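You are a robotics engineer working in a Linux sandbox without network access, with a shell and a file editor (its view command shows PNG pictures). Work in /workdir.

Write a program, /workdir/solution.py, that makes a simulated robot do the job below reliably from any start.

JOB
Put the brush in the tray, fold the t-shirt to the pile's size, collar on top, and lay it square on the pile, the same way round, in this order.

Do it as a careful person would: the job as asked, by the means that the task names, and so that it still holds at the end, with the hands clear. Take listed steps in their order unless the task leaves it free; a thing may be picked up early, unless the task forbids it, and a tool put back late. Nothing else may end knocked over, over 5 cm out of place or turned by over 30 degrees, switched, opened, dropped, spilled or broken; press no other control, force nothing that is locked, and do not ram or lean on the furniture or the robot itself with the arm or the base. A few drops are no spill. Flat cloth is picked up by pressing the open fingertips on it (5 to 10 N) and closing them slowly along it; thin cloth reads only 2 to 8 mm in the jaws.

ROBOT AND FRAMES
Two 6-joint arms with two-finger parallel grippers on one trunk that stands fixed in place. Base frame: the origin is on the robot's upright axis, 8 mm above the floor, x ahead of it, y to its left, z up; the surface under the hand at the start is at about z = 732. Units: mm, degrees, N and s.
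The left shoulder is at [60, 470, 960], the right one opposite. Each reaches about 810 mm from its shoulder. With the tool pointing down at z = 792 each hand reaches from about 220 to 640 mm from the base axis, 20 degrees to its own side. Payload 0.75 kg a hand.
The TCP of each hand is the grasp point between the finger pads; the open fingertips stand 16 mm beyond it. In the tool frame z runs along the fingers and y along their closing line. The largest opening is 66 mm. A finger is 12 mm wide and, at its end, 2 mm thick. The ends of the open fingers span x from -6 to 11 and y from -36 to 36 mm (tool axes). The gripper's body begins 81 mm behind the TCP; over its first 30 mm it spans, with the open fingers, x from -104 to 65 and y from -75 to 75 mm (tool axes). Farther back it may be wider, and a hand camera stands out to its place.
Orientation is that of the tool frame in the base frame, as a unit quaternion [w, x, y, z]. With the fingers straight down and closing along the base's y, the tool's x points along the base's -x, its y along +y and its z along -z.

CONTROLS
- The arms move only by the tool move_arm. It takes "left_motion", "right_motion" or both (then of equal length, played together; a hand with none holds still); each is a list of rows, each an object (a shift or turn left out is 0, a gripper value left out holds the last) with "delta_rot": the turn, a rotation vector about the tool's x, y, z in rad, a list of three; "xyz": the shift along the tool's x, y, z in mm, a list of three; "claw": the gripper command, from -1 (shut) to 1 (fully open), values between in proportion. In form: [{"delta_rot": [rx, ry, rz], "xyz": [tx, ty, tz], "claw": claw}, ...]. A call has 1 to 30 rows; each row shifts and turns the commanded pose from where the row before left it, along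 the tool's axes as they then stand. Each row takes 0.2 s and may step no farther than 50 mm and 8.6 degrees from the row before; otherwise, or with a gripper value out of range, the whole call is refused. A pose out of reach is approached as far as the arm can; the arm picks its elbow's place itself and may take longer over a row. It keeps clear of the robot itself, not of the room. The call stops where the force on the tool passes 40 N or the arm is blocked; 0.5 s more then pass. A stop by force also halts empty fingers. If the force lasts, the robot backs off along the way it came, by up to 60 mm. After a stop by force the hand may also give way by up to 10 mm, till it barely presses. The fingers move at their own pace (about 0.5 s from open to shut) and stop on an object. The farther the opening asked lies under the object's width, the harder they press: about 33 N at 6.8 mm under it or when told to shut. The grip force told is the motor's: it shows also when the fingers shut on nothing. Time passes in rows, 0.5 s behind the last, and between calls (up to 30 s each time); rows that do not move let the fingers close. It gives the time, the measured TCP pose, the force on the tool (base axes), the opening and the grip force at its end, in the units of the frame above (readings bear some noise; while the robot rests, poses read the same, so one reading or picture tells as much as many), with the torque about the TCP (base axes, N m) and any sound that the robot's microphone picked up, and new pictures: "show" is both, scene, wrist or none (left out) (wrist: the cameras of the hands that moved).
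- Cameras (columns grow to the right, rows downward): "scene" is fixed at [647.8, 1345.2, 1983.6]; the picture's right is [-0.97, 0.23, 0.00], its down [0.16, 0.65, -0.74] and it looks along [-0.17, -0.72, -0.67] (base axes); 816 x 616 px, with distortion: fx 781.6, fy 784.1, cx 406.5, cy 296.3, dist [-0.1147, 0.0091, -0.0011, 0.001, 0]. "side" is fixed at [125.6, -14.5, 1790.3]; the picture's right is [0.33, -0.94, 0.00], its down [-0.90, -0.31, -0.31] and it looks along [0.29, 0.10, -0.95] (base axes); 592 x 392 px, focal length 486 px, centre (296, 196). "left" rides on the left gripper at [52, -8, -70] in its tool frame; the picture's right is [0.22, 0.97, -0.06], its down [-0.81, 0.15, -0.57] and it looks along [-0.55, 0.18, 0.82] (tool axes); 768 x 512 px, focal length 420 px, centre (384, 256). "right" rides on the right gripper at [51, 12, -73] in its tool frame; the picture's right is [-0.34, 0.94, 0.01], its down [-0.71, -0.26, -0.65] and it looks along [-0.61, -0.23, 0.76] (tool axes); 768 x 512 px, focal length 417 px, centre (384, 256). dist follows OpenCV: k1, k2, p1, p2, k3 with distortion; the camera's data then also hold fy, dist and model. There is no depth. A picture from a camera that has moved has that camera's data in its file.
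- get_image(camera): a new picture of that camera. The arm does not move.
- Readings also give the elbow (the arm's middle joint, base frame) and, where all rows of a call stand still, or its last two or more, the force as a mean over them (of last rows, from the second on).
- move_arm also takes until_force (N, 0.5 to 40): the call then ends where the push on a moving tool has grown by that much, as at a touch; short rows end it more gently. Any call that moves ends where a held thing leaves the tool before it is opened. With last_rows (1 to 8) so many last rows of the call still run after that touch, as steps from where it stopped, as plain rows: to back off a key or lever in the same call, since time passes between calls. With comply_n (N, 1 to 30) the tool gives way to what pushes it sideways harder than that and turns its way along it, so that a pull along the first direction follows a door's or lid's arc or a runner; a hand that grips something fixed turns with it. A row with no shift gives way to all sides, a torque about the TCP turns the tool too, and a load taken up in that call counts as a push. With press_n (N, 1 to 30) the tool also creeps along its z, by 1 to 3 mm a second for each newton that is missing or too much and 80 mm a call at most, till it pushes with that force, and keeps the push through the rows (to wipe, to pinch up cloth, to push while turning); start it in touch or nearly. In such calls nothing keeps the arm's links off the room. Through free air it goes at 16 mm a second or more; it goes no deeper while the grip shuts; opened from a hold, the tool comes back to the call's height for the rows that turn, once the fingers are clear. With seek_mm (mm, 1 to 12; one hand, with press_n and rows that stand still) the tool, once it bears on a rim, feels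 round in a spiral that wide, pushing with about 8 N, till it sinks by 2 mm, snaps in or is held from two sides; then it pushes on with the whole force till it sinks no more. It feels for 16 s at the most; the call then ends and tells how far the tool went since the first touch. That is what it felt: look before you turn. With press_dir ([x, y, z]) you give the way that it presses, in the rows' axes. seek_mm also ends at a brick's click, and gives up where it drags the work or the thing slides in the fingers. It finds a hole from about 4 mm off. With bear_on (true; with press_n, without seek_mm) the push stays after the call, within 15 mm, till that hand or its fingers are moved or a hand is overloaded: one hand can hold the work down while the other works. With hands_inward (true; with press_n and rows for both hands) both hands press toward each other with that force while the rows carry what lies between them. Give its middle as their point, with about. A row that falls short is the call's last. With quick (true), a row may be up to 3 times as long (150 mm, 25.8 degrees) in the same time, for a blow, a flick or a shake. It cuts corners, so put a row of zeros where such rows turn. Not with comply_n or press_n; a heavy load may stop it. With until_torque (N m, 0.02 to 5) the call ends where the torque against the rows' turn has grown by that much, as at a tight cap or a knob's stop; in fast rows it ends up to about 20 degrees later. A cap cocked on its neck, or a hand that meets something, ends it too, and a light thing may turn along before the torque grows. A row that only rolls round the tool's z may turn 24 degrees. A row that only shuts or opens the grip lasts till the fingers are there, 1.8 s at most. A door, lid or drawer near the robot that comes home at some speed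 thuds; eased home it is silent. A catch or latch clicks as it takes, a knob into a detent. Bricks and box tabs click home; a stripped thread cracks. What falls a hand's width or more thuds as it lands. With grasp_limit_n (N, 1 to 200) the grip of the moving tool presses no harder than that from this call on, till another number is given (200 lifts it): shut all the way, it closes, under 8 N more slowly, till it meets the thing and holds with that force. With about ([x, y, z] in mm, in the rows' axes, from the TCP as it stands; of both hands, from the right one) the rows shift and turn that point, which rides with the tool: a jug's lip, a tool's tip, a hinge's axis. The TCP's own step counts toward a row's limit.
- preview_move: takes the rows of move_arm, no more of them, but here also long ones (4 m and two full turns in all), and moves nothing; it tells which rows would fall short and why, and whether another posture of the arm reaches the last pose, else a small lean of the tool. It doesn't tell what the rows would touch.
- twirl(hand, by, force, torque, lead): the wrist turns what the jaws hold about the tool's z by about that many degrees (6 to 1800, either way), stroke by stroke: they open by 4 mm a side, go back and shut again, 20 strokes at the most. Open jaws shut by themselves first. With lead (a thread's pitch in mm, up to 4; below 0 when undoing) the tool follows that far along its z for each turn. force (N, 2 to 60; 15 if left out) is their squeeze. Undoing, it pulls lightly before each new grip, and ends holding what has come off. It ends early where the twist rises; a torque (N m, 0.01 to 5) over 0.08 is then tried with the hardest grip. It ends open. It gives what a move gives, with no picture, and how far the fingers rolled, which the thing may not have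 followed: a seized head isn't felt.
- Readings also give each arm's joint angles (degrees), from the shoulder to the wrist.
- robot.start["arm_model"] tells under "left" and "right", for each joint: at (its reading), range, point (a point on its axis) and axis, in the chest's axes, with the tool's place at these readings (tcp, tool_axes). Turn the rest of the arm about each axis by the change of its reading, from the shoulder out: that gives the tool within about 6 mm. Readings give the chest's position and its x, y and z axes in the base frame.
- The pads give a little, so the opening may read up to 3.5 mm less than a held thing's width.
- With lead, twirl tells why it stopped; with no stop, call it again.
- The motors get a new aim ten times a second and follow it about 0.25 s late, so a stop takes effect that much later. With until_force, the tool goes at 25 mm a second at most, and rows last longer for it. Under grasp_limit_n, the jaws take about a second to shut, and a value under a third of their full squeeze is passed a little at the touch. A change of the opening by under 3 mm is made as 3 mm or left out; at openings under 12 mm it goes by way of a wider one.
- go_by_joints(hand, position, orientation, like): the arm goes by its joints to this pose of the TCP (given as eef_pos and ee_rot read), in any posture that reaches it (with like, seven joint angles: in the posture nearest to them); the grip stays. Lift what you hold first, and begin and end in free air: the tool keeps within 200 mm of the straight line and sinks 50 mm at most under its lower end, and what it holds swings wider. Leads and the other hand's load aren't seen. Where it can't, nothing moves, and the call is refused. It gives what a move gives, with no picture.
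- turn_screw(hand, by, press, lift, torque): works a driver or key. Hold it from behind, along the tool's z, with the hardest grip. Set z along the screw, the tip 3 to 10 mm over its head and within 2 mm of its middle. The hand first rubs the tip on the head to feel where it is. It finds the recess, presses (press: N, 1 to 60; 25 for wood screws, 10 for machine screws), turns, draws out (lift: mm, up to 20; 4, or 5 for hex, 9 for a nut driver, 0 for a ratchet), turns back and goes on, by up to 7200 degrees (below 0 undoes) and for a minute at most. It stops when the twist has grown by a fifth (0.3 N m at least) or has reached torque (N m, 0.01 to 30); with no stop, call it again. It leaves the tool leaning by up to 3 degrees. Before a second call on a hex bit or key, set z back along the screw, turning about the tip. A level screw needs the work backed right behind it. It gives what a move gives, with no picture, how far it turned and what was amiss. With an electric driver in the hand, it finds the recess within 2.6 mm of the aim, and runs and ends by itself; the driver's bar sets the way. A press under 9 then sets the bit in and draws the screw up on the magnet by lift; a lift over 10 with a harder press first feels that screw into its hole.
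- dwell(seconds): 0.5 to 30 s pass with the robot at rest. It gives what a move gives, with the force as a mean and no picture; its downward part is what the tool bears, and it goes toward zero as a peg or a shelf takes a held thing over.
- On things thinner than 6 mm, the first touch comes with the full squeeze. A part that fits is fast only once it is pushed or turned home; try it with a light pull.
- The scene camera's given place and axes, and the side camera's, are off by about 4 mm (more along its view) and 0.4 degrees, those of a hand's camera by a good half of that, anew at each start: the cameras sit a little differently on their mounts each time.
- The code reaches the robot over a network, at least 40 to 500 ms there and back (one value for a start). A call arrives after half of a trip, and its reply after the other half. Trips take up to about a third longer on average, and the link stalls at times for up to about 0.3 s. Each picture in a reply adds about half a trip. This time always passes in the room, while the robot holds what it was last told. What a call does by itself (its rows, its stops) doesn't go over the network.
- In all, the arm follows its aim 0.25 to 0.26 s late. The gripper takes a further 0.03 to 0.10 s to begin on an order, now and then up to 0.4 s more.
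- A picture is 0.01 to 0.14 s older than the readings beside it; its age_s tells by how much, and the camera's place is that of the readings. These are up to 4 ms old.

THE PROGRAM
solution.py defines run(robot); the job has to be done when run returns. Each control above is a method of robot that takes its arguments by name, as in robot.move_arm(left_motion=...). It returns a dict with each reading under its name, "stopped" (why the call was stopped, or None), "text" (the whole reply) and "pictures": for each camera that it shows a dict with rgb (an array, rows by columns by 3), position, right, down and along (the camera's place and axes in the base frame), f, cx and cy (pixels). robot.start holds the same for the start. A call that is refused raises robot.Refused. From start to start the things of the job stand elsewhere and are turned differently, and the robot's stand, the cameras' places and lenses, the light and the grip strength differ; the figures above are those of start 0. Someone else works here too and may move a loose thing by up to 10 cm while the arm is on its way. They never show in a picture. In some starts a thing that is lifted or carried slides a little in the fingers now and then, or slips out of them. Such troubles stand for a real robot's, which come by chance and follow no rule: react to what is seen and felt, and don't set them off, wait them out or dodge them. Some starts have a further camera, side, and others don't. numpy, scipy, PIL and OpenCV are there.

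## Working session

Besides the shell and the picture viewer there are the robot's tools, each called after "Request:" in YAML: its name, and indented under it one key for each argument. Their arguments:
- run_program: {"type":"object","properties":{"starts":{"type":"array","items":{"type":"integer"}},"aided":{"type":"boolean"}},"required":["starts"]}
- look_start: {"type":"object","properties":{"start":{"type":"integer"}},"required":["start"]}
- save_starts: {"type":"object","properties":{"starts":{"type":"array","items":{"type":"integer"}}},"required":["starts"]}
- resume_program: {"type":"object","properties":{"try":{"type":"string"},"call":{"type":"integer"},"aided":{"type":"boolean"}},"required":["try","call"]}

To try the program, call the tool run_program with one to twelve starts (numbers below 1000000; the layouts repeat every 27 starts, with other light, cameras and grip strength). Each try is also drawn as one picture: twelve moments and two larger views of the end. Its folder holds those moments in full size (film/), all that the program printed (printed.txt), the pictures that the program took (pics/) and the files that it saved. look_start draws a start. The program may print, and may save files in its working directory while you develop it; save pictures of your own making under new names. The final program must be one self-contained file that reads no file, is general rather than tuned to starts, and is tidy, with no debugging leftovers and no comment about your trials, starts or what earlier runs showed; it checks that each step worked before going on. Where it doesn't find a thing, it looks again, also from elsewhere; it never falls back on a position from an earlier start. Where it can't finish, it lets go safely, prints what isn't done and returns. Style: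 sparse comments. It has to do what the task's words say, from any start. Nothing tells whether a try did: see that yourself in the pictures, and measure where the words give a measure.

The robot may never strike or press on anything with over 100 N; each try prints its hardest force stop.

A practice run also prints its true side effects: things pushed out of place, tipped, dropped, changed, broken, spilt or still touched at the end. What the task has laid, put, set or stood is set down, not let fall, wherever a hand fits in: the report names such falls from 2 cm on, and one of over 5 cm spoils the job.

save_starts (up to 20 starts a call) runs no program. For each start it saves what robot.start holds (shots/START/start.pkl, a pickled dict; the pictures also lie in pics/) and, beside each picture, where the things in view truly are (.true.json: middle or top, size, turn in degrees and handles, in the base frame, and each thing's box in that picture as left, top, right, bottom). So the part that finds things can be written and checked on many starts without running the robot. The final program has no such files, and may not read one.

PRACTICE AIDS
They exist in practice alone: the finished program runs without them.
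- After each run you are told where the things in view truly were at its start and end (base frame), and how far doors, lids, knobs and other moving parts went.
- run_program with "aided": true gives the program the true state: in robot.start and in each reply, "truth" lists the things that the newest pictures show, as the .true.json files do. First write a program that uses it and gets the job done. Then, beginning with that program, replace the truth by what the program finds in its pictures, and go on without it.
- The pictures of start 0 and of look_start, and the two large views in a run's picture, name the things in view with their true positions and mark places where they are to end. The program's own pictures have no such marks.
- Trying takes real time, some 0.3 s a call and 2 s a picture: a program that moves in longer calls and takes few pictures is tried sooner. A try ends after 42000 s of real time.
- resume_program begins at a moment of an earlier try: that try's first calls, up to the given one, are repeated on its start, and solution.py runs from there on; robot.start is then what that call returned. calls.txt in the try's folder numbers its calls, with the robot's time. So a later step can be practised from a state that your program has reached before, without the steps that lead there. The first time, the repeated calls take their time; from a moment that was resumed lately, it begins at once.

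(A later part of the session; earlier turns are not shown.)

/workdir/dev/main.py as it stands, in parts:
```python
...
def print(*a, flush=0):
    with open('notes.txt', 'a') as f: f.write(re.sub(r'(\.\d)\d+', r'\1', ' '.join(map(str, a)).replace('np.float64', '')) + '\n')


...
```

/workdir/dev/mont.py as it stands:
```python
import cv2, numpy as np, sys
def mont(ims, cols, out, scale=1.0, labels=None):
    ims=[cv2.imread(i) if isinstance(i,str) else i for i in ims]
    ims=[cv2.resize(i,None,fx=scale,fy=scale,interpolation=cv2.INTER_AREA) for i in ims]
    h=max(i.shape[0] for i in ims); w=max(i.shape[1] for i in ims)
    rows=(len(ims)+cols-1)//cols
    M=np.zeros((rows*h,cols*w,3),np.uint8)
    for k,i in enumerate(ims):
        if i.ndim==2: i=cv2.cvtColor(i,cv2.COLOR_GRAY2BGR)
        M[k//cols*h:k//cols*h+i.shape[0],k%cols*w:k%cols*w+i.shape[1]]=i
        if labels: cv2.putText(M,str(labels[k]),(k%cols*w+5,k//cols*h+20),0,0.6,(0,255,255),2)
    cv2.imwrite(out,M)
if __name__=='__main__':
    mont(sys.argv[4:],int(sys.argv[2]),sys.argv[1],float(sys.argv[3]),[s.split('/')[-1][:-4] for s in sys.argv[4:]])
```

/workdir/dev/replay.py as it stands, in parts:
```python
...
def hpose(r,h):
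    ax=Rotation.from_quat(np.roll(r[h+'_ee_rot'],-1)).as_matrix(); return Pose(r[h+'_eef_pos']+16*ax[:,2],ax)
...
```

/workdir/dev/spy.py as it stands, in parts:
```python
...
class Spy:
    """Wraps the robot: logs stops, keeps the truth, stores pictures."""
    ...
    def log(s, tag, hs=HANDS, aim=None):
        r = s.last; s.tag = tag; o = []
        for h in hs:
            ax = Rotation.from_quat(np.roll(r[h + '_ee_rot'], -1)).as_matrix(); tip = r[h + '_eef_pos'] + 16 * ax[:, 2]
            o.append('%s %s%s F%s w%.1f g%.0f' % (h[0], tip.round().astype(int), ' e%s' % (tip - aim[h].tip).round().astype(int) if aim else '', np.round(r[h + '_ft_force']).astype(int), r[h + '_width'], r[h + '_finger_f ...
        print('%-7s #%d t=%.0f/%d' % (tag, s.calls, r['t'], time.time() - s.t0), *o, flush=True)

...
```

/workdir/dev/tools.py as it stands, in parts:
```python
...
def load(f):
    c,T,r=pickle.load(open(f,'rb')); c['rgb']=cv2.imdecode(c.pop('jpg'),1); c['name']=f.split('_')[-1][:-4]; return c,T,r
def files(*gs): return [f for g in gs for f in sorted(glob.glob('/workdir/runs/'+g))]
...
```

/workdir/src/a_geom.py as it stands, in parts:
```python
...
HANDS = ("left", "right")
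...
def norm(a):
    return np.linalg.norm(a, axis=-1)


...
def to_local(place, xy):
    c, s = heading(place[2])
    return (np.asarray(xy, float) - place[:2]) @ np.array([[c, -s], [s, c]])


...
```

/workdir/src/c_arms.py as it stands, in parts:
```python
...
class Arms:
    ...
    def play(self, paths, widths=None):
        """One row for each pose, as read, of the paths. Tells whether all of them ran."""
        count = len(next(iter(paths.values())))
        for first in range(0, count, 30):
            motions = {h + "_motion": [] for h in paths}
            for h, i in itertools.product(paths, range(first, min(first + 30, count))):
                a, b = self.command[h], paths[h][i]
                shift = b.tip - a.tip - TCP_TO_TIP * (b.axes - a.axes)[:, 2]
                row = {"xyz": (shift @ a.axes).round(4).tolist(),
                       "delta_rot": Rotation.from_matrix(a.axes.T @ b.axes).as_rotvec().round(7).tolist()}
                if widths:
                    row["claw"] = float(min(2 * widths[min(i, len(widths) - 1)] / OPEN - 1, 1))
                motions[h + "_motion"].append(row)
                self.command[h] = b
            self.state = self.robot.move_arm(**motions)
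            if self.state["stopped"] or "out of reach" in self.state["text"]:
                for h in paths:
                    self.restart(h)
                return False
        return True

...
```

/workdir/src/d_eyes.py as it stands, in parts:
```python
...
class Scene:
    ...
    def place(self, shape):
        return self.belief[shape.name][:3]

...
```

```bash
cd /workdir && cat dev/spy.py dev/main.py dev/replay.py dev/exp.py dev/sum.sh dev/pics.sh dev/crop.py dev/tools.py; cat dev/queue.txt
```

```text
# ---------------------------------------------------------------- development only
import os, pickle, time
np.set_printoptions(linewidth=200, suppress=True, precision=1)


class Spy:
    """Wraps the robot: logs stops, keeps the truth, stores pictures."""
    def __init__(s, robot):
        s.r = robot; s.start = robot.start; s.Refused = robot.Refused; s.T = {}; s.t0 = time.time(); s.n = 0; s.calls = 0
        s.last = robot.start; s.tag = 'start'; s.note(robot.start); globals()['SPY'] = s

    def note(s, r):
        for t in r.get('truth', []):
            n = t['name']
            if n == 'tray' and 'top' in t: continue
            if n == 'blue work t-shirt': n = 'shirt'
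            if n.startswith('folded'): continue
            s.T[n] = t
        zt = s.T.get('tray', {}).get('foot_top_z', [738])[0]
        for t in r.get('truth', []):
            if t['name'].startswith('folded'): s.T['pile' if t['centre'][2] > zt + 21 else 'pile0'] = t
        for c, p in (r.get('pictures') or {}).items():
            q = dict(p); q['jpg'] = cv2.imencode('.png', q.pop('rgb'), [cv2.IMWRITE_PNG_COMPRESSION, 1])[1]
            pickle.dump((q, dict(s.T), {k: v for k, v in s.last.items() if k not in ('pictures', 'truth', 'arm_model')}), open('snap_%03d_%s_%s.pkl' % (s.n, s.tag, c), 'wb')); s.n += 1

    def __getattr__(s, name):
        def call(**kw):
            r = getattr(s.r, name)(**kw); s.calls += 1
            if 'left_eef_pos' in r:
                s.last = r
                odd = [l[:170] for l in r['text'].split('\n') if not l.startswith(('left_', 'right_', 't:', 'chest', 'stops so far', 'hardest press')) and 'allow a turn' not in l and 'pics/' not in l and 'truth' not in l]
                if odd: print('   !', s.calls, s.tag, odd)
                pickle.dump((name, kw, {k: v for k, v in r.items() if k != 'pictures'}), open('log.pkl', 'ab'))
            s.note(r)
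            return r
        return call

    def log(s, tag, hs=HANDS, aim=None):
        r = s.last; s.tag = tag; o = []
        for h in hs:
            ax = Rotation.from_quat(np.roll(r[h + '_ee_rot'], -1)).as_matrix(); tip = r[h + '_eef_pos'] + 16 * ax[:, 2]
            o.append('%s %s%s F%s w%.1f g%.0f' % (h[0], tip.round().astype(int), ' e%s' % (tip - aim[h].tip).round().astype(int) if aim else '', np.round(r[h + '_ft_force']).astype(int), r[h + '_width'], r[h + '_finger_force']))
        print('%-7s #%d t=%.0f/%d' % (tag, s.calls, r['t'], time.time() - s.t0), *o, flush=True)

    def place(s, n):
        t = s.T[n]
        if n != 'shirt': return np.array([*t['centre'][:2], wrap(t['yaw'] + 90)])
        c = np.array(t['corners'])[:, :2]; m = c.mean(0)
        es = [c[i] - c[i - 1] + c[i - 3] - c[i - 2] for i in range(4)]
        return np.array([*m, bearing(max(es, key=lambda e: e @ (t['neck'][:2] - m) / norm(e)))])


def errs(job):
    W = job.scene; T = SPY.T; o = []
    if 'tray' in T: o.append('zt%+.0f' % (W.table - T['tray']['foot_top_z'][0]))
    for sh, n in ((FOLDED if FOLDED.name in W.belief.slots else SHIRT, 'shirt'), (job.pile, 'pile'), (BRUSH, 'brush'), (TRAY, 'tray')):
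        if n in T and sh.name in W.belief.slots and (n == 'pile' or n == 'shirt' and SPY.tag == 'folded' or job.spot is None):
            e = W.place(sh) - SPY.place(n) - [0, 0, 90 * (n == 'tray')]; e[2] = wrap(e[2], 180 if n in ('brush', 'tray') else 360)
            o.append('%s%s%s' % (n[0], e.round().astype(int), W.size(sh).round().astype(int) if n in ('shirt', 'pile') else ''))
    return ' '.join(o)


def stackinfo():
    T = SPY.T; p = SPY.place('pile'); o = 'pile %s' % p.round()
    if 'pile0' in T: q = SPY.place('pile0'); o += ' low %s %d' % (to_local(p, q[:2]).round(), wrap(q[2] - p[2]))
    s = T['shirt']; f = p if norm(p[:2] - s['centre'][:2]) < 100 else SPY.place('shirt')
    if SPY.tag == 'tracked' and f is not p: return o
    return o + ' | shirt %s corners %s neck %s top %d' % (SPY.place('shirt').round(), to_local(f, np.array(s['corners'])[:, :2]).round().astype(int).tolist(), to_local(f, s['neck'][:2]).round(), s['top_z'] - T['tray']['foot_top_z'][0])


def NOTE(job, tag, goals=None, cams=(), *more):
    SPY.tag = tag
    for c in cams: SPY.get_image(camera=c)
    A = getattr(job, 'arms', job); o = ['%s e%s F%s w%.1f g%.0f' % (h[0], (A.pose(h).tip - g.tip).round().astype(int), np.round(A.state[h + '_ft_force']).astype(int), A.width(h), A.state[h + '_finger_force']) for h, g in (goals or {}).items()]
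    if tag in ('folded', 'tracked', 'stacked') and 'pile' in SPY.T: o += [errs(job), stackinfo()]
    print('%-7s #%d t=%.0f/%d' % (tag, SPY.calls, A.state['t'], time.time() - SPY.t0), *[' '.join(str(x).split()).replace('[ ', '[').replace(', ', ',').replace('. ', ' ').replace('.]', ']') for x in (*o, *more)], flush=True)


import re
def print(*a, flush=0):
    with open('notes.txt', 'a') as f: f.write(re.sub(r'(\.\d)\d+', r'\1', ' '.join(map(str, a)).replace('np.float64', '')) + '\n')


STEPS = ["survey", "stow_brush", "fold_shirt", "measure_folded", "fetch_pile", "stack_shirt", "check_stack", "return_pile", "leave_off"]


def run(robot):
    S = Spy(robot); job = Job(S); steps = STEPS
    cfg = eval(open('/workdir/dev/cfg.py').read())
    if robot.start['t'] > 1:
        st = pickle.load(open('/workdir/runs/%s/ck_%s.pkl' % cfg['resume'], 'rb')); steps = STEPS[STEPS.index(cfg['resume'][1]) + 1:]
        vars(job.scene.belief).update(st['belief']); job.scene.palettes = st['pal']; job.arms.command = {h: Pose(*p) for h, p in st['cmd'].items()}
        vars(job).update(st['job']); S.calls = st['calls']; S.T = st['T']; S.start = dict(robot.start, pictures={'side': 0})
    if cfg.get('noside'): S.start = dict(S.start, pictures={k: v for k, v in S.start['pictures'].items() if k != 'side'})
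    if cfg.get('exp'): exec(open('/workdir/dev/exp.py').read(), globals()); return EXP(job)
    for step in steps:
        if step in cfg.get('skip', ()): continue
        S.tag = step
        try: getattr(job, step)()
        except Trouble as e:
            print('TROUBLE', step, e); return
        job.arms.state = S.dwell(seconds=.5)
        pickle.dump(dict(belief=vars(job.scene.belief), pal=job.scene.palettes, cmd={h: tuple(p) for h, p in job.arms.command.items()}, calls=S.calls, T=S.T,
                         job={k: v for k, v in vars(job).items() if k not in ('robot', 'scene', 'arms', 'pile')}), open('ck_%s.pkl' % step, 'wb'))
        print('== %s #%d t=%.0f/%d' % (step, S.calls, job.arms.state['t'], time.time() - S.t0), errs(job) if step in STEPS[:2] else '', flush=True)
        if step == cfg.get('stop'): return
# replays a run's logged replies through the current code (as long as it makes the same kind of calls)
import sys; sys.path.insert(0,'/workdir/dev'); from tools import *
exec(''.join(open('/workdir/src/%s.py'%n).read() for n in 'a_geom b_plan c_arms d_eyes e_job'.split())+open('/workdir/dev/spy.py').read())
def NOTE(*a): pass
def hpose(r,h):
    ax=Rotation.from_quat(np.roll(r[h+'_ee_rot'],-1)).as_matrix(); return Pose(r[h+'_eef_pos']+16*ax[:,2],ax)
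def scene_at(run,step):
    st=pickle.load(open(files(run+'/ck_%s.pkl'%step)[0],'rb')); W=Scene(); vars(W.belief).update(st['belief']); W.palettes=st['pal']; return W,st
def mkview(W,f):
    c,T,r=load(f); n=c['name']; v=View(W.belief,n,c,hpose(r,n),r[n+'_width']) if n in HANDS else View(W.belief,n,c)
    v.classify(*W.palettes[n]); v.T=T; v.rgb=c['rgb']; v.r=r; v.tag=label(f); S=Spy.__new__(Spy); S.T=T; v.true=S.place; return v
PAL=np.array([[60,0,60],[150,200,200],[255,120,0],[0,100,255],[90,90,90],[0,160,0]],np.uint8)
# repeated second lays, resumed after fetch_pile
def rel(job):
    s=SPY.T['shirt']; p=SPY.place('pile'); k=-job.collar_side; zt=SPY.T['pile']['foot_top_z'][1]
    f=lambda ps:[[*(to_local(p,q[:2])*(1,k)).round().astype(int).tolist(),int(q[2]-zt)] for q in ps]
    c=sorted(f(s['corners']),key=lambda q:(q[1]>0,q[0]>0))
    return (' NB,NC,FB,FC %s own %s neck %s top %d pile %s'%(c,f(s['own_corners']),f([s['neck']])[0],s['top_z']-zt,p.round())).replace(', ',',')
def EXP(job):
    A=job.arms; W=job.scene; q=open('/workdir/dev/queue.txt').read(); V=eval(q)
    def lay(poses,place):
        global LAY
        top=-len(LAY); A.carry({h:p[:top+1] for h,p in poses.items()},35); P={h:p[top:] for h,p in poses.items()}; base=LAY
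        for i,(name,v) in enumerate(V.items()):
            if i: A.carry({h:p[-2:0:-1] for h,p in P.items()},40)
            LAY=v.get('rows',base); goal=job.crosswise(shifted(W.place(PILE),-4)); st=laying(goal,W.top(PILE),job.collar_side,v.get('tilt',3),*([v['yaw']] if 'yaw' in v else []))
            if i:
                P=route(st,EDGE_GRIPS,job.hazards(),A.command)[1]
                P={h:[moved(p,(v.get('dx',0)*s,SIDE[h]*v.get('wide',0),0)) for p,s in zip(P[h],SLANT)] for h in HANDS}
                A.carry({h:p[:1] for h,p in P.items()},35)
            print(name,[[(100*p.axes[:,2]).round().astype(int).tolist() for p in P[h][::3]] for h in HANDS])
            job.lower(P); print('>>',name,rel(job))
        job.let_go(-heading(place[2])); SPY.tag='end'; SPY.get_image(camera='scene'); print('>> end',rel(job))
    job.lay=lay; job.stack_shirt()
for d in /workdir/runs/$1; do echo "--- ${d##*/}"; grep "${2:-TROUBLE\|!\|^brush\|^plan\|^pinch\|^laid\|^folded\|^shut2\|^stacked\|^square}" $d/notes.txt | sed 's/ out of reach, approached as far as the arm can: row [0-9]*//; s/ F\[[^]]*\]//g; s/ t=[0-9/]*//; s/  */ /g' | cut -c1-200; echo "strokes $(grep -c ^stroke $d/notes.txt)" $(grep ^tracked $d/notes.txt | tail -1 | sed 's/.*pile/pile/') $(tail -1 $d/notes.txt | cut -c1-40); done
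# pics.sh RUNPREFIX : first lay, second lay (scene, side), last right-hand view
cd /workdir/dev; a=""; n=0
for k in 1 2 3 4; do for d in ../runs/$1*; do r=${d##*/}; case $k in
1) f=$(ls $d | grep laid_side | head -1); n=$((n+1));; 2) f=$(ls $d | grep laid_side | tail -1);; 3) f=$(ls $d | grep 'stacked_scene\|laid_scene' | tail -1);; 4) f=$(ls $d | grep 'snap.*right' | tail -1);; esac; a="$a $r/$f"; done; done
python3 crop.py $n ${2:-270} 450 $a
# crops round the shirt: crop.py cols size span patterns...
exec(open('/workdir/dev/replay.py').read())
cols,S,span=map(int,sys.argv[1:4]); ims=[]; fs=files(*sys.argv[4:])
for f in fs:
    c,T,r=load(f); ax=np.stack([c[k] for k in('right','down','along')],1); d=(np.array(T['shirt']['centre'])-c['position'])@ax
    v=View(None,'scene',c); px=v.pixels(d); k=S/(span*c['f']/d[2])
    ims.append(bright(cv2.warpAffine(c['rgb'][:,:,::-1],np.array([[k,0,S/2-k*px[0]],[0,k,S/2-k*px[1]]]),(S,S),flags=cv2.INTER_CUBIC)))
mont(ims,cols,'/tmp/a.png',1.0,[label(f) for f in fs])
import sys,glob,pickle,cv2,numpy as np
sys.path.insert(0,'/workdir/dev')
from mont import mont
np.set_printoptions(linewidth=200,suppress=True,precision=1)
def load(f):
    c,T,r=pickle.load(open(f,'rb')); c['rgb']=cv2.imdecode(c.pop('jpg'),1); c['name']=f.split('_')[-1][:-4]; return c,T,r
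def files(*gs): return [f for g in gs for f in sorted(glob.glob('/workdir/runs/'+g))]
def log(run):
    f=open(files(run+'/log.pkl')[0],'rb'); o=[]
    while True:
        try: o.append(pickle.load(f))
        except EOFError: return o
def label(f): return f.split('/')[-2].split('start')[-1]+' '+f.split('snap_')[-1][:-4]
def bright(i): return np.clip(i*(215/np.percentile(i,98)),0,255).astype(np.uint8)
if __name__=='__main__':
    cols,S=map(int,sys.argv[1:3]); fs=files(*sys.argv[3:])
    mont([bright(cv2.resize(load(f)[0]['rgb'][:,:,::-1],(S,S*2//3),interpolation=cv2.INTER_AREA)) for f in fs],cols,'/tmp/a.png',1.0,[label(f) for f in fs])
dict(a={},b={},yaw0=dict(yaw=0),yaw0t0=dict(yaw=0,tilt=-4),wide=dict(wide=5),wide0=dict(wide=5,yaw=0))
```

```bash
cd /workdir && sh dev/sum.sh '039*' && cat runs/039_start46/notes.txt | tail -50
```

```text
--- 039_start33
brush #33 right 15 3.7 zt+1 s[-2 0 0][307 655] p[-2 3 1][284 220] b[0 2 1] t[-2 0 0]
brush #52 left 0 0.0 zt+1 s[-2 1 0][307 656] p[-2 3 1][284 220] b[-2 -1 0] t[-2 0 0]
plan #57 1 {'left': 112,'right': -112} [480 126 15] [420 -240 0] 25.4
pinch #69 l e[10 -2 1] w8.4 g9 r e[7 5 -4] w8.0 g9
laid #80 l e[2 -1 2] w7.2 g6 r e[2 1 2] w7.2 g7
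folded #87 zt+0 s[6 -3 0][298 232] p[0 2 1][284 221] pile [441 -424 -3] low [13 -13] -3 | shirt [481 126 106] corners [[137,-108],[123,108],[-140,100],[-121,-100]] neck [140 -13] top 52
plan2 #127 15.9
shut2 #136 l e[5 -2 7] w6.8 g19 r e[7 1 7] w7.2 g15
laid #147 l e[3 0 1] w6.5 g18 r e[1 2 1] w7.2 g14
stacked #152 zt-0 p[-1 -1 1][285 221] pile [420 -241 86] low [11 -12] -3 | shirt [414 -242 82] corners [[128,112],[-138,108],[-132,-77],[136,-118]] neck [141 -2] top 95
strokes 7 pile [435 -424 -3] low [14 -7] -1 | shirt [434 -417 -7] corners [[-138,111],[-133,-76],[134,-118],[130,112]] neck [142 -4] top 94 == leave_off #203 t=267/1170
--- 039_start36
brush #33 right 0 0.0 zt+6 s[-3 0 0][305 652] p[-2 1 1][284 218] b[-4 0 1] t[-4 -2 0]
brush #51 left 0 0.0 zt+5 s[-3 0 0][305 652] p[-2 1 1][284 218] b[-4 -1 0] t[-3 -2 0]
plan #56 -1 {'right': -112,'left': 80} [570 98 -15] [400 -240 0] 46.6
pinch #69 l e[4 -7 -5] w5.7 g24 r e[11 0 1] w7.8 g13
laid #80 l e[0 -4 3] w5.5 g24 r e[1 -1 0] w7.0 g10
folded #87 zt+3 s[-7 4 1][295 247] p[-3 1 1][284 219] pile [320 -656 -7] low [13 -12] -3 | shirt [582 89 -108] corners [[-130,-113],[138,-112],[134,112],[-142,113]] neck [142 5] top 46
plan2 #126 24.0
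shut2 #135 l e[4 -2 7] w7.5 g17 r e[12 -4 6] w6.2 g21
laid #147 l e[3 -2 4] w7.3 g16 r e[3 0 2] w6.2 g21
stacked #152 zt+3 p[-1 4 1][287 221] pile [403 -259 -93] low [17 -7] -2 | shirt [410 -254 -100] corners [[-132,147],[-141,-101],[128,-122],[122,105]] neck [137 -8] top 82
strokes 8 pile [333 -666 0] low [7 10] -7 | shirt [331 -654 -5] corners [[122,113],[-127,153],[-131,-105],[129,-113]] neck [138 2] top 84 == leave_off #215 t=298/1569
--- 039_start46
brush #29 right None 0.4 zt+4 s[-1 -2 0][307 658] p[4 -2 2][287 221] b[3 8 1] t[-1 -2 0]
brush #45 right 0 0.0 zt+4 s[0 -2 0][307 658] p[5 -2 2][287 221] b[1 0 1] t[-1 -2 0]
brush #64 left 0 0.0 zt+4 s[0 -2 0][307 658] p[5 -2 2][287 221] b[-1 0 0] t[-1 -2 0]
plan #69 -1 {'right': -112,'left': 112} [570 98 -15] [400 -240 0] 27.0
pinch #80 l e[4 -3 -6] w7.9 g10 r e[10 3 -1] w8.5 g9
laid #91 l e[0 -3 1] w7.3 g9 r e[2 0 0] w7.5 g7
folded #98 zt+2 s[1 0 -1][298 247] p[3 -2 2][286 221] pile [325 -529 1] low [16 -4] -2 | shirt [577 90 -106] corners [[-139,-119],[137,-115],[137,115],[-136,119]] neck [145 0] top 37
plan2 #148 19.8
shut2 #157 l e[3 -6 7] w7.3 g11 r e[10 -4 3] w6.5 g16
laid #168 l e[2 0 1] w7.3 g10 r e[2 1 0] w6.1 g15
stacked #173 zt+1 p[15 9 -6][289 223] pile [385 -254 -91] low [-10 21] -6 | shirt [400 -241 -100] corners [[-171,-82],[103,-125],[130,111],[-115,153]] neck [127 -13] top 77
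TROUBLE return_pile the stack is not to be seen
strokes 6 pile [421 -399 -53] low [-12 23] -6 | shirt [423 -380 -62] corners [[-120,150],[-171,-82],[103,-125],[130,111]] neck [128 -13] top 77 TROUBLE return_pile the stack is not to
--- 039_start51
brush #32 right -10 4.2 zt+4 s[-5 4 0][304 652] p[-4 6 1][285 220] b[-7 3 0] t[-4 2 0]
brush #49 left 5 0.2 zt+4 s[-5 4 0][304 652] p[-4 6 1][286 220] b[-5 3 0] t[-4 2 0]
plan #54 -1 {'right': -112,'left': 80} [600 98 -15] [420 -240 0] 43.5
pinch #66 l e[2 -6 -4] w6.7 g11 r e[11 -2 -3] w6.8 g16
laid #77 l e[1 -3 2] w6.3 g10 r e[2 2 3] w6.5 g15
folded #84 zt-0 s[-12 11 3][297 242] p[-6 6 1][286 220] pile [503 -631 -2] low [12 -13] -2 | shirt [617 80 -112] corners [[-130,-109],[135,-106],[131,106],[-135,109]] neck [139 2] top 43
plan2 #121 23.4
shut2 #130 l e[3 -5 -1] w7.2 g13 r e[7 0 6] w6.5 g17
laid #141 l e[4 0 3] w6.7 g11 r e[1 2 0] w6.3 g17
stacked #146 zt-0 p[-2 7 2][286 220] pile [423 -250 -97] low [13 -15] -2 | shirt [436 -244 -101] corners [[-134,-99],[127,-109],[122,116],[-148,143]] neck [134 0] top 82
 ! 159 pushed ['stopped in row 4 (right hand): the force on the tool passed its limit at 47 N (the readings are from after the stop); the commanded pose is now the measured one']
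strokes 7 pile [522 -631 -3] low [-4 -6] -9 | shirt [517 -618 -8] corners [[-141,146],[-134,-98],[128,-111],[124,116]] neck [135 0] top 82 == leave_off #199 t=283/1394
== stow_brush #65 t=95/134 zt+4 s[ 0 -2  0][307 658] p[ 5 -2  2][287 221] b[-1  0  0] t[-1  0  0]
plan    #69 t=100/146 -1 {'right': -112,'left': 112} [570 98 -15] [400 -240 0] 27.0
pinch   #80 t=123/274 l e[4 -3 -6] F[1 -1 8] w7.9 g10 r e[10 3 -1] F[-2 -5 11] w8.5 g9
lay     #85 t=128/430 l e[-3 -2 -3] F[0 0 -1] w7.5 g9 r e[-5 4 9] F[-6 -14 -8] w7.6 g7
laid    #91 t=138/621 l e[0 -3 1] F[2 -1 3] w7.3 g9 r e[2 0 0] F[1 3 3] w7.5 g7
== fold_shirt #94 t=144/661 
folded  #98 t=148/666 zt+2 s[1 0 -1][298 247] p[3 -2 2][286 221] pile [325 -529 1] low [16 -4] -2 | shirt [577 90 -106] corners [[-139,-119],[137,-115],[137,115],[-136,119]] neck [145 0] top 37
== measure_folded #99 t=151/666 
stroke  #100 t=156/677 [[0,-62,300,136,52]] to [358 -573 8]
lean    #100 t=156/677 [0 0 -100] 0.0
drawn   #108 t=173/691 r e[4 4 -6] F[-5 9 12] w65.8 g1
tracked #112 t=176/695 zt+2 p[-2 11 -5][286 222] pile [351 -567 7] low [-7 28] -6
stroke  #112 t=176/695 [[-95,0,90,136,152]] to [401 -417 -43]
lean    #112 t=176/695 [0 0 -100] 0.0
drawn   #119 t=188/707 r e[-2 -5 -6] F[-6 -6 12] w65.5 g0
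tracked #123 t=191/712 zt+2 p[-3 3 4][287 222] pile [390 -428 -36] low [-14 26] -7
stroke  #123 t=191/712 [[-95,-62,150,136,180]] to [388 -252 -89]
lean    #123 t=191/712 [0 0 -100] 0.0
drawn   #130 t=203/724 r e[4 -3 -5] F[-7 -9 11] w65.0 g0
tracked #134 t=206/729 zt+2 p[11 -2 -2][288 222] pile [384 -259 -94] low [-10 18] -6
stroke  #134 t=206/729 [[-95,62,180,136,16]] to [396 -245 -93]
lean    #134 t=206/729 [0 0 -100] 0.0
drawn   #143 t=217/740 r e[11 -11 -6] F[0 -6 10] w64.3 g0
tracked #147 t=220/745 zt+1 p[15 9 -6][289 223] pile [385 -254 -91] low [-10 21] -6
== fetch_pile #148 t=223/746 
plan2   #148 t=223/746 19.8
in2     #156 t=235/767 l e[-4 -5 2] F[-7 3 4] w55.9 g0 r e[1 -2 -3] F[-6 -9 4] w55.5 g0
shut2   #157 t=238/801 l e[3 -6 7] F[3 -1 3] w7.3 g11 r e[10 -4 3] F[3 2 4] w6.5 g16
lay     #162 t=245/935 l e[-5 0 -5] F[0 13 -7] w7.2 g10 r e[-5 5 -7] F[1 4 6] w6.1 g16
laid    #168 t=254/1088 l e[2 0 1] F[2 -1 3] w7.3 g10 r e[2 1 0] F[3 -1 2] w6.1 g15
stacked #173 t=263/1144 zt+1 p[15 9 -6][289 223] pile [385 -254 -91] low [-10 21] -6 | shirt [400 -241 -100] corners [[-171,-82],[103,-125],[130,111],[-115,153]] neck [127 -13] top 77
== stack_shirt #174 t=265/1145 
tracked #177 t=267/1148 zt+1 p[12 8 -8][290 246] pile [385 -254 -91] low [-10 21] -6 | shirt [400 -241 -100] corners [[-171,-82],[103,-125],[130,111],[-115,153]] neck [127 -13] top 77
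== check_stack #178 t=269/1148 
stroke  #178 t=269/1153 [[-146,-81,0,120,128]] to [422 -369 -58]
lean    #178 t=269/1153 [-29 -26 -92] 3.7
pushed  #182 t=280/1159 r e[-1 3 -8] F[9 15 -3] w7.9 g0 [0 0 0]
pushed  #183 t=282/1179 r e[2 -6 -4] F[8 10 -6] w8.1 g0 [1 -3 7]
pushed  #184 t=284/1201 r e[1 1 1] F[6 8 -5] w8.1 g0 [-1 2 10]
pushed  #185 t=286/1219 r e[-1 3 4] F[4 8 -5] w8.1 g0 [-1 1 9]
pushed  #186 t=288/1242 r e[0 2 2] F[2 6 -4] w8.1 g0 [-0 -1 6]
tracked #190 t=292/1260 zt+1 p[8 13 -9][288 246] pile [421 -399 -53] low [-12 23] -6 | shirt [423 -380 -62] corners [[-120,150],[-171,-82],[103,-125],[130,111]] neck [128 -13] top 77
stroke  #190 t=292/1260 [[-108,117,-90,120,152]] to [359 -512 4]
lean    #190 t=292/1260 [-38 7 -92] 3.5
pushed  #194 t=300/1271 r e[-1 1 -9] F[14 7 -4] w7.6 g0 [0 0 0]
pushed  #195 t=302/1305 r e[2 -2 0] F[11 6 -4] w7.5 g0 [1 -1 7]
pushed  #196 t=304/1340 r e[2 0 3] F[6 5 -4] w7.5 g0 [-1 1 7]
pushed  #197 t=307/1372 r e[1 1 2] F[5 4 -6] w7.5 g0 [-2 0 5]
pushed  #198 t=309/1404 r e[-1 3 1] F[3 5 -4] w7.5 g0 [-3 -0 3]
TROUBLE return_pile the stack is not to be seen
```

```bash
cd /workdir && sh dev/pics.sh 039 300
```

```text
(no output)
```

View /tmp/a.png

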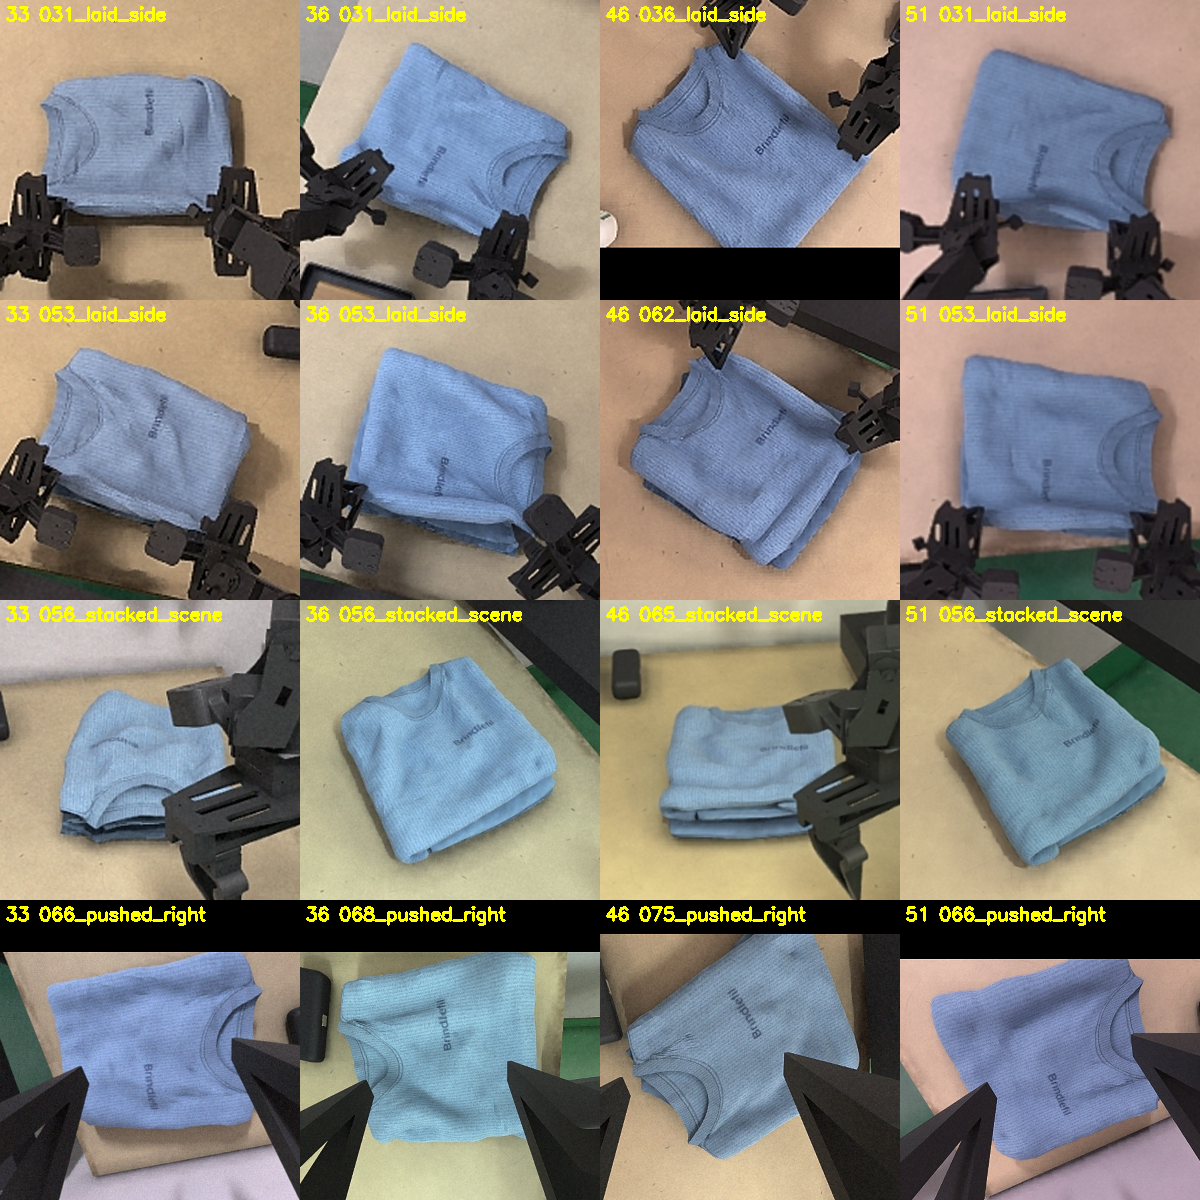

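```bash
cd /workdir && cat > dev/lays.py <<'EOF'
# table of all lays: lays.py runpatterns...   (coordinates: a = across from near(-) to far(+), l = along toward collar)
exec(open('/workdir/dev/replay.py').read())
for d in files(*sys.argv[1:]):
    run=d.split('/')[-1]
    for f in files(run+'/snap_*_laid_scene.pkl',run+'/snap_*_stacked_scene.pkl',run+'/snap_*_end_scene.pkl'):
        c,T,r=load(f); S=Spy.__new__(Spy); S.T=T; s=T['shirt']; p=S.place('pile')
        if norm(p[:2]-s['centre'][:2])>100: continue
        side=1 if p[2]>0 else -1; zt=T['pile']['foot_top_z'][1]
        g=lambda q:[*(to_local(p,q[:2])*(1,-side)).round().astype(int).tolist(),int(q[2]-zt)]
        cs=sorted(map(g,s['corners']),key=lambda q:(q[1]>0,q[0]>0))
        hs=sorted([g(hpose(r,h).tip) for h in HANDS])
        print(run[:3],run[9:],f.split('snap_')[1][:7],'%+d'%side,'NB %d NC %d FB %d FC %d'%tuple(q[1] for q in cs),'own',str([g(q) for q in s['own_corners']]).replace(' ',''),'neck',g(s['neck'])[1],'top',int(s['top_z']-zt),str(hs).replace(' ','') if 'laid' in f else '')
EOF
python3 dev/lays.py '02[2-9]*' '03*'; python3 - <<'EOF'
import sys; sys.path.insert(0,'/workdir/dev'); from tools import *
c,T,r=load(files('039_start36/snap_*stacked_scene.pkl')[0]); print(T['shirt']); print(T['pile'])
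EOF
```

```text
022 24 070_sta -1 NB -94 NC -121 FB 147 FC 128 own [[123,28,2],[140,-45,2],[42,74,10],[8,-20,1]] neck -17 top 38 
022 5 067_sta -1 NB -102 NC -104 FB 110 FC 113 own [[114,12,1],[123,-11,1],[18,83,18],[10,-13,1]] neck -12 top 40 
023 1 058_lai +1 NB -103 NC -109 FB 68 FC 110 own [[134,-53,0],[147,-2,0],[78,-77,1],[40,63,16]] neck -12 top 50 [[-110,-96,20],[93,-93,29]]
023 1 060_sta +1 NB -102 NC -123 FB 73 FC 112 own [[138,-47,-1],[147,-2,-1],[78,-77,1],[41,63,14]] neck -12 top 47 
023 16 058_lai +1 NB -101 NC -105 FB 91 FC 106 own [[130,-34,2],[110,-9,1],[16,-70,1],[23,69,12]] neck -7 top 53 [[-99,-97,24],[114,-77,21]]
023 16 060_sta +1 NB -108 NC -119 FB 93 FC 106 own [[132,-32,1],[110,-9,1],[16,-70,1],[23,69,12]] neck -6 top 53 
023 2 058_lai +1 NB -103 NC -110 FB 102 FC 116 own [[134,-79,-1],[165,31,-4],[84,-65,1],[47,46,20]] neck -18 top 46 [[-126,-94,14],[94,-104,26]]
023 2 060_sta +1 NB -102 NC -134 FB 105 FC 117 own [[134,-79,-1],[165,31,-5],[84,-65,1],[49,47,19]] neck -18 top 44 
023 9 061_lai -1 NB -64 NC -61 FB 116 FC 119 own [[122,1,2],[128,-24,54],[19,50,18],[12,-53,5]] neck 5 top 132 [[-110,-74,81],[106,-36,100]]
037 34 062_lai -1 NB -104 NC -105 FB 136 FC 109 own [[78,-17,1],[113,-57,1],[5,43,9],[-16,-55,1]] neck -16 top 51 [[-107,-109,29],[80,-114,20]]
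037 34 066_sta -1 NB -126 NC -124 FB 137 FC 105 own [[78,-17,1],[115,-54,1],[5,43,9],[-16,-55,1]] neck -10 top 51 
037 49 056_lai +1 NB -110 NC -110 FB 109 FC 110 own [[133,-31,1],[103,-7,1],[29,-57,1],[29,59,9]] neck -11 top 53 [[-114,-103,16],[106,-78,21]]
037 49 060_sta +1 NB -117 NC -122 FB 111 FC 111 own [[134,-30,1],[103,-6,1],[29,-57,1],[29,59,9]] neck -10 top 52 
038 34 004_lai -1 NB -107 NC -105 FB 121 FC 103 own [[75,-17,1],[117,-52,1],[14,38,9],[-23,-59,1]] neck -13 top 52 [[-107,-112,28],[79,-113,20]]
038 34 010_lai -1 NB -108 NC -109 FB 132 FC 107 own [[75,-7,1],[128,-48,1],[15,39,9],[-29,-60,1]] neck -7 top 46 [[-111,-110,26],[73,-99,24]]
038 34 016_lai -1 NB -108 NC -108 FB 110 FC 109 own [[94,-1,1],[130,-48,1],[21,39,10],[2,-66,1]] neck -7 top 44 [[-112,-110,25],[74,-99,23]]
038 34 022_lai -1 NB -107 NC -99 FB 112 FC 114 own [[89,0,1],[130,-48,1],[22,39,9],[-4,-63,1]] neck -3 top 45 [[-112,-110,25],[73,-98,25]]
038 34 028_lai -1 NB -103 NC -110 FB 121 FC 111 own [[79,-4,1],[130,-43,1],[19,40,9],[-24,-58,0]] neck -6 top 48 [[-114,-109,31],[79,-102,21]]
038 34 034_lai -1 NB -108 NC -108 FB 104 FC 109 own [[100,-6,1],[131,-43,1],[24,42,9],[8,-72,0]] neck -7 top 43 [[-116,-113,26],[77,-100,24]]
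038 34 039_sta -1 NB -126 NC -113 FB 103 FC 113 own [[100,-5,1],[132,-43,1],[25,43,9],[8,-72,1]] neck -3 top 41 
038 34 038_end -1 NB -126 NC -113 FB 103 FC 113 own [[100,-5,1],[132,-43,1],[25,43,9],[8,-72,1]] neck -3 top 41 
039 33 052_lai +1 NB -99 NC -104 FB 75 FC 117 own [[132,-38,1],[101,-18,1],[30,-71,1],[27,60,16]] neck 2 top 52 [[-109,-84,23],[95,-93,27]]
039 33 056_sta +1 NB -108 NC -112 FB 77 FC 118 own [[132,-37,1],[101,-18,1],[30,-71,1],[27,61,15]] neck 2 top 52 
039 36 052_lai -1 NB -96 NC -101 FB 147 FC 101 own [[105,21,2],[119,-73,1],[27,40,8],[-7,-35,1]] neck -17 top 60 [[-107,-97,31],[109,-81,24]]
039 36 056_sta -1 NB -101 NC -122 FB 147 FC 105 own [[105,21,2],[120,-69,2],[25,40,9],[-7,-35,1]] neck -8 top 39 
039 46 061_lai -1 NB -68 NC -98 FB 152 FC 110 own [[100,-1,2],[113,-46,2],[31,67,10],[-6,-46,1]] neck -14 top 59 [[-129,-66,25],[86,-68,27]]
039 46 065_sta -1 NB -82 NC -125 FB 153 FC 111 own [[100,-1,2],[114,-46,2],[31,67,10],[-6,-46,1]] neck -13 top 35 
039 51 052_lai -1 NB -93 NC -101 FB 143 FC 113 own [[93,2,2],[131,-40,2],[26,49,10],[-25,-41,1]] neck -3 top 49 [[-127,-78,27],[90,-102,19]]
039 51 056_sta -1 NB -99 NC -109 FB 143 FC 116 own [[93,3,2],[130,-39,1],[26,50,10],[-25,-41,1]] neck 0 top 40 
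{'name': 'blue work t-shirt', 'centre': [405.0, -249.0, 784.0], 'corners': [[557.0, -135.0, 774.0], [310.0, -113.0, 801.0], [274.0, -380.0, 791.0], [501.0, -386.0, 796.0]], 'top_z': 812.0, 'own_corners': [[418.0, -365.0, 775.0], [328.0, -375.0, 775.0], [442.0, -286.0, 782.0], [368.0, -250.0, 774.0]], 'lies_open': 0.29, 'neck': [388.0, -395.0, 778.0]}
{'name': 'folded blue work t-shirt', 'centre': [403.0, -259.0, 762.0], 'size': [234.0, 303.0, 21.0], 'yaw': 177.0, 'tilt': 0, 'foot_top_z': [752.0, 773.0]}
```

```bash
cd /workdir && cat > dev/laypath.py <<'EOF'
# commanded path of the last lay: roll/pitch/skew of both hands
exec(open('/workdir/dev/replay.py').read())
def ang(ax,h):
    z=ax[:,2]; y=ax[:,1]*np.sign(ax[0,1]+ax[2,1])
    return 'z%s n%s'%((100*z).round().astype(int).tolist(),(100*y).round().astype(int).tolist())
for d in files(*sys.argv[1:]):
    run=d.split('/')[-1]; L=log(run); ds=[i for i,l in enumerate(L) if l[0]=='dwell' and 2<l[2]['left_width']<20 and 2<l[2]['right_width']<20]
    if not ds: continue
    i=ds[-1]; print(run)
    for h in HANDS:
        p=hpose(L[i][2],h); tcp=p.tip-16*p.axes[:,2]; ax=p.axes; o=[]
        for k,row in enumerate(L[i+1][1][h+'_motion']):
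            tcp=tcp+ax@row['xyz']; ax=ax@Rotation.from_rotvec(row['delta_rot']).as_matrix()
            if k in(7,14,20): o.append('%s %s'%((tcp+16*ax[:,2]).round().astype(int).tolist(),ang(ax,h)))
        print('  ',h[0],' | '.join(o).replace(', ',','))
EOF
python3 dev/laypath.py '037*' '039*'; cd dev; a=""; for r in 037_start34 037_start49 039_start33 039_start36 039_start46 039_start51; do a="$a $r/$(ls ../runs/$r | grep _lay_scene | tail -1)"; done; python3 crop.py 3 400 750 $a
```

```text
037_start34
   l [397,-120,1119] z[74,-53,-42] n[51,2,86] | [489,-121,1007] z[74,-52,-43] n[51,3,86] | [413,-125,921] z[60,-50,-62] n[74,5,67]
   r [404,-334,1097] z[55,44,-71] n[78,4,63] | [492,-323,985] z[52,48,-71] n[78,8,62] | [417,-326,903] z[39,50,-77] n[85,12,51]
037_start49
   l [438,-147,1109] z[76,-58,-30] n[48,18,86] | [532,-147,999] z[74,-59,-31] n[49,16,86] | [470,-140,909] z[60,-52,-61] n[72,2,69]
   r [419,-366,1116] z[66,3,-75] n[75,1,66] | [513,-366,1009] z[66,1,-75] n[75,0,66] | [445,-359,922] z[65,0,-76] n[76,-2,65]
039_start33
   l [416,-139,1123] z[80,-53,-28] n[36,6,93] | [510,-144,1012] z[80,-53,-28] n[36,5,93] | [442,-140,921] z[68,-52,-51] n[62,4,79]
   r [408,-357,1115] z[56,14,-82] n[83,-4,56] | [503,-357,1006] z[64,14,-75] n[76,-3,64] | [435,-352,919] z[54,15,-83] n[84,-3,54]
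039_start36
   l [394,-139,1122] z[80,-54,-27] n[33,2,94] | [489,-142,1013] z[80,-54,-28] n[34,2,94] | [425,-141,921] z[68,-54,-50] n[59,1,81]
   r [396,-357,1115] z[52,50,-69] n[76,10,64] | [493,-364,1006] z[53,49,-70] n[76,9,64] | [430,-362,918] z[45,48,-75] n[83,8,55]
039_start46
   l [405,-132,1116] z[69,-59,-43] n[48,-7,87] | [498,-143,1005] z[68,-59,-43] n[48,-8,87] | [429,-133,914] z[53,-57,-63] n[71,-11,69]
   r [384,-348,1106] z[64,5,-77] n[77,-9,63] | [480,-360,998] z[64,6,-77] n[77,-9,63] | [417,-356,914] z[66,4,-75] n[75,-9,65]
039_start51
   l [438,-120,1120] z[76,-57,-32] n[38,-1,93] | [536,-126,1014] z[77,-56,-31] n[37,0,93] | [474,-122,923] z[65,-55,-52] n[62,-1,78]
   r [406,-343,1120] z[70,11,-71] n[72,-8,69] | [500,-348,1012] z[69,12,-72] n[72,-6,69] | [440,-340,923] z[60,14,-79] n[80,-6,60]Traceback (most recent call last):
  File "/workdir/dev/crop.py", line 5, in <module>
    c,T,r=load(f); ax=np.stack([c[k] for k in('right','down','along')],1); d=(np.array(T['shirt']['centre'])-c['position'])@ax
          ~~~~^^^
  File "/workdir/dev/tools.py", line 6, in load
    c,T,r=pickle.load(open(f,'rb')); c['rgb']=cv2.imdecode(c.pop('jpg'),1); c['name']=f.split('_')[-1][:-4]; return c,T,r
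                      ~~~~^^^^^^^^
IsADirectoryError: [Errno 21] Is a directory: '/workdir/runs/037_start34/'
```

View /tmp/a.png

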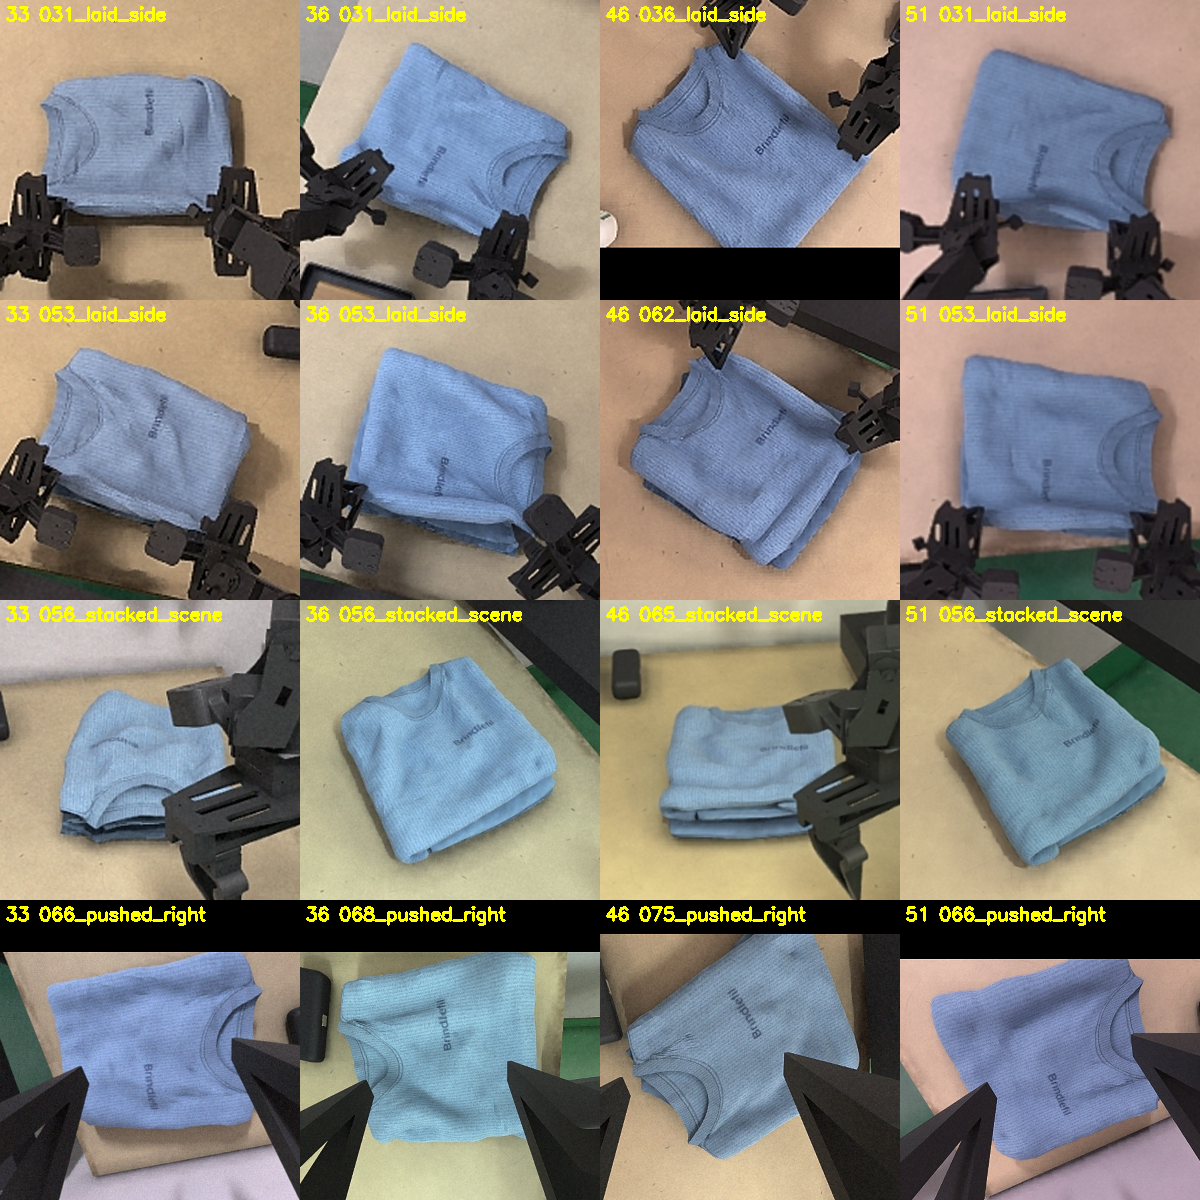

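```bash
cd /workdir/dev; a=""; for r in 039_start33 039_start36 039_start46 039_start51; do a="$a $r/$(ls ../runs/$r | grep _lay_scene | tail -1)"; done; for r in 039_start33 039_start36 039_start46 039_start51; do a="$a $r/$(ls ../runs/$r | grep _laid_scene | tail -1)"; done; python3 crop.py 4 330 650 $a; cp /tmp/a.png /tmp/b.png; a=""; for k in left right; do for r in 039_start33 039_start36 039_start46 039_start51; do a="$a $r/$(ls ../runs/$r | grep _laid_$k | tail -1)"; done; done; python3 tools.py 4 330 $a; python3 -c "
import cv2,numpy as np
cv2.imwrite('/tmp/a.png',np.vstack([cv2.imread('/tmp/b.png'),cv2.imread('/tmp/a.png')]))"
```

```text
(no output)
```

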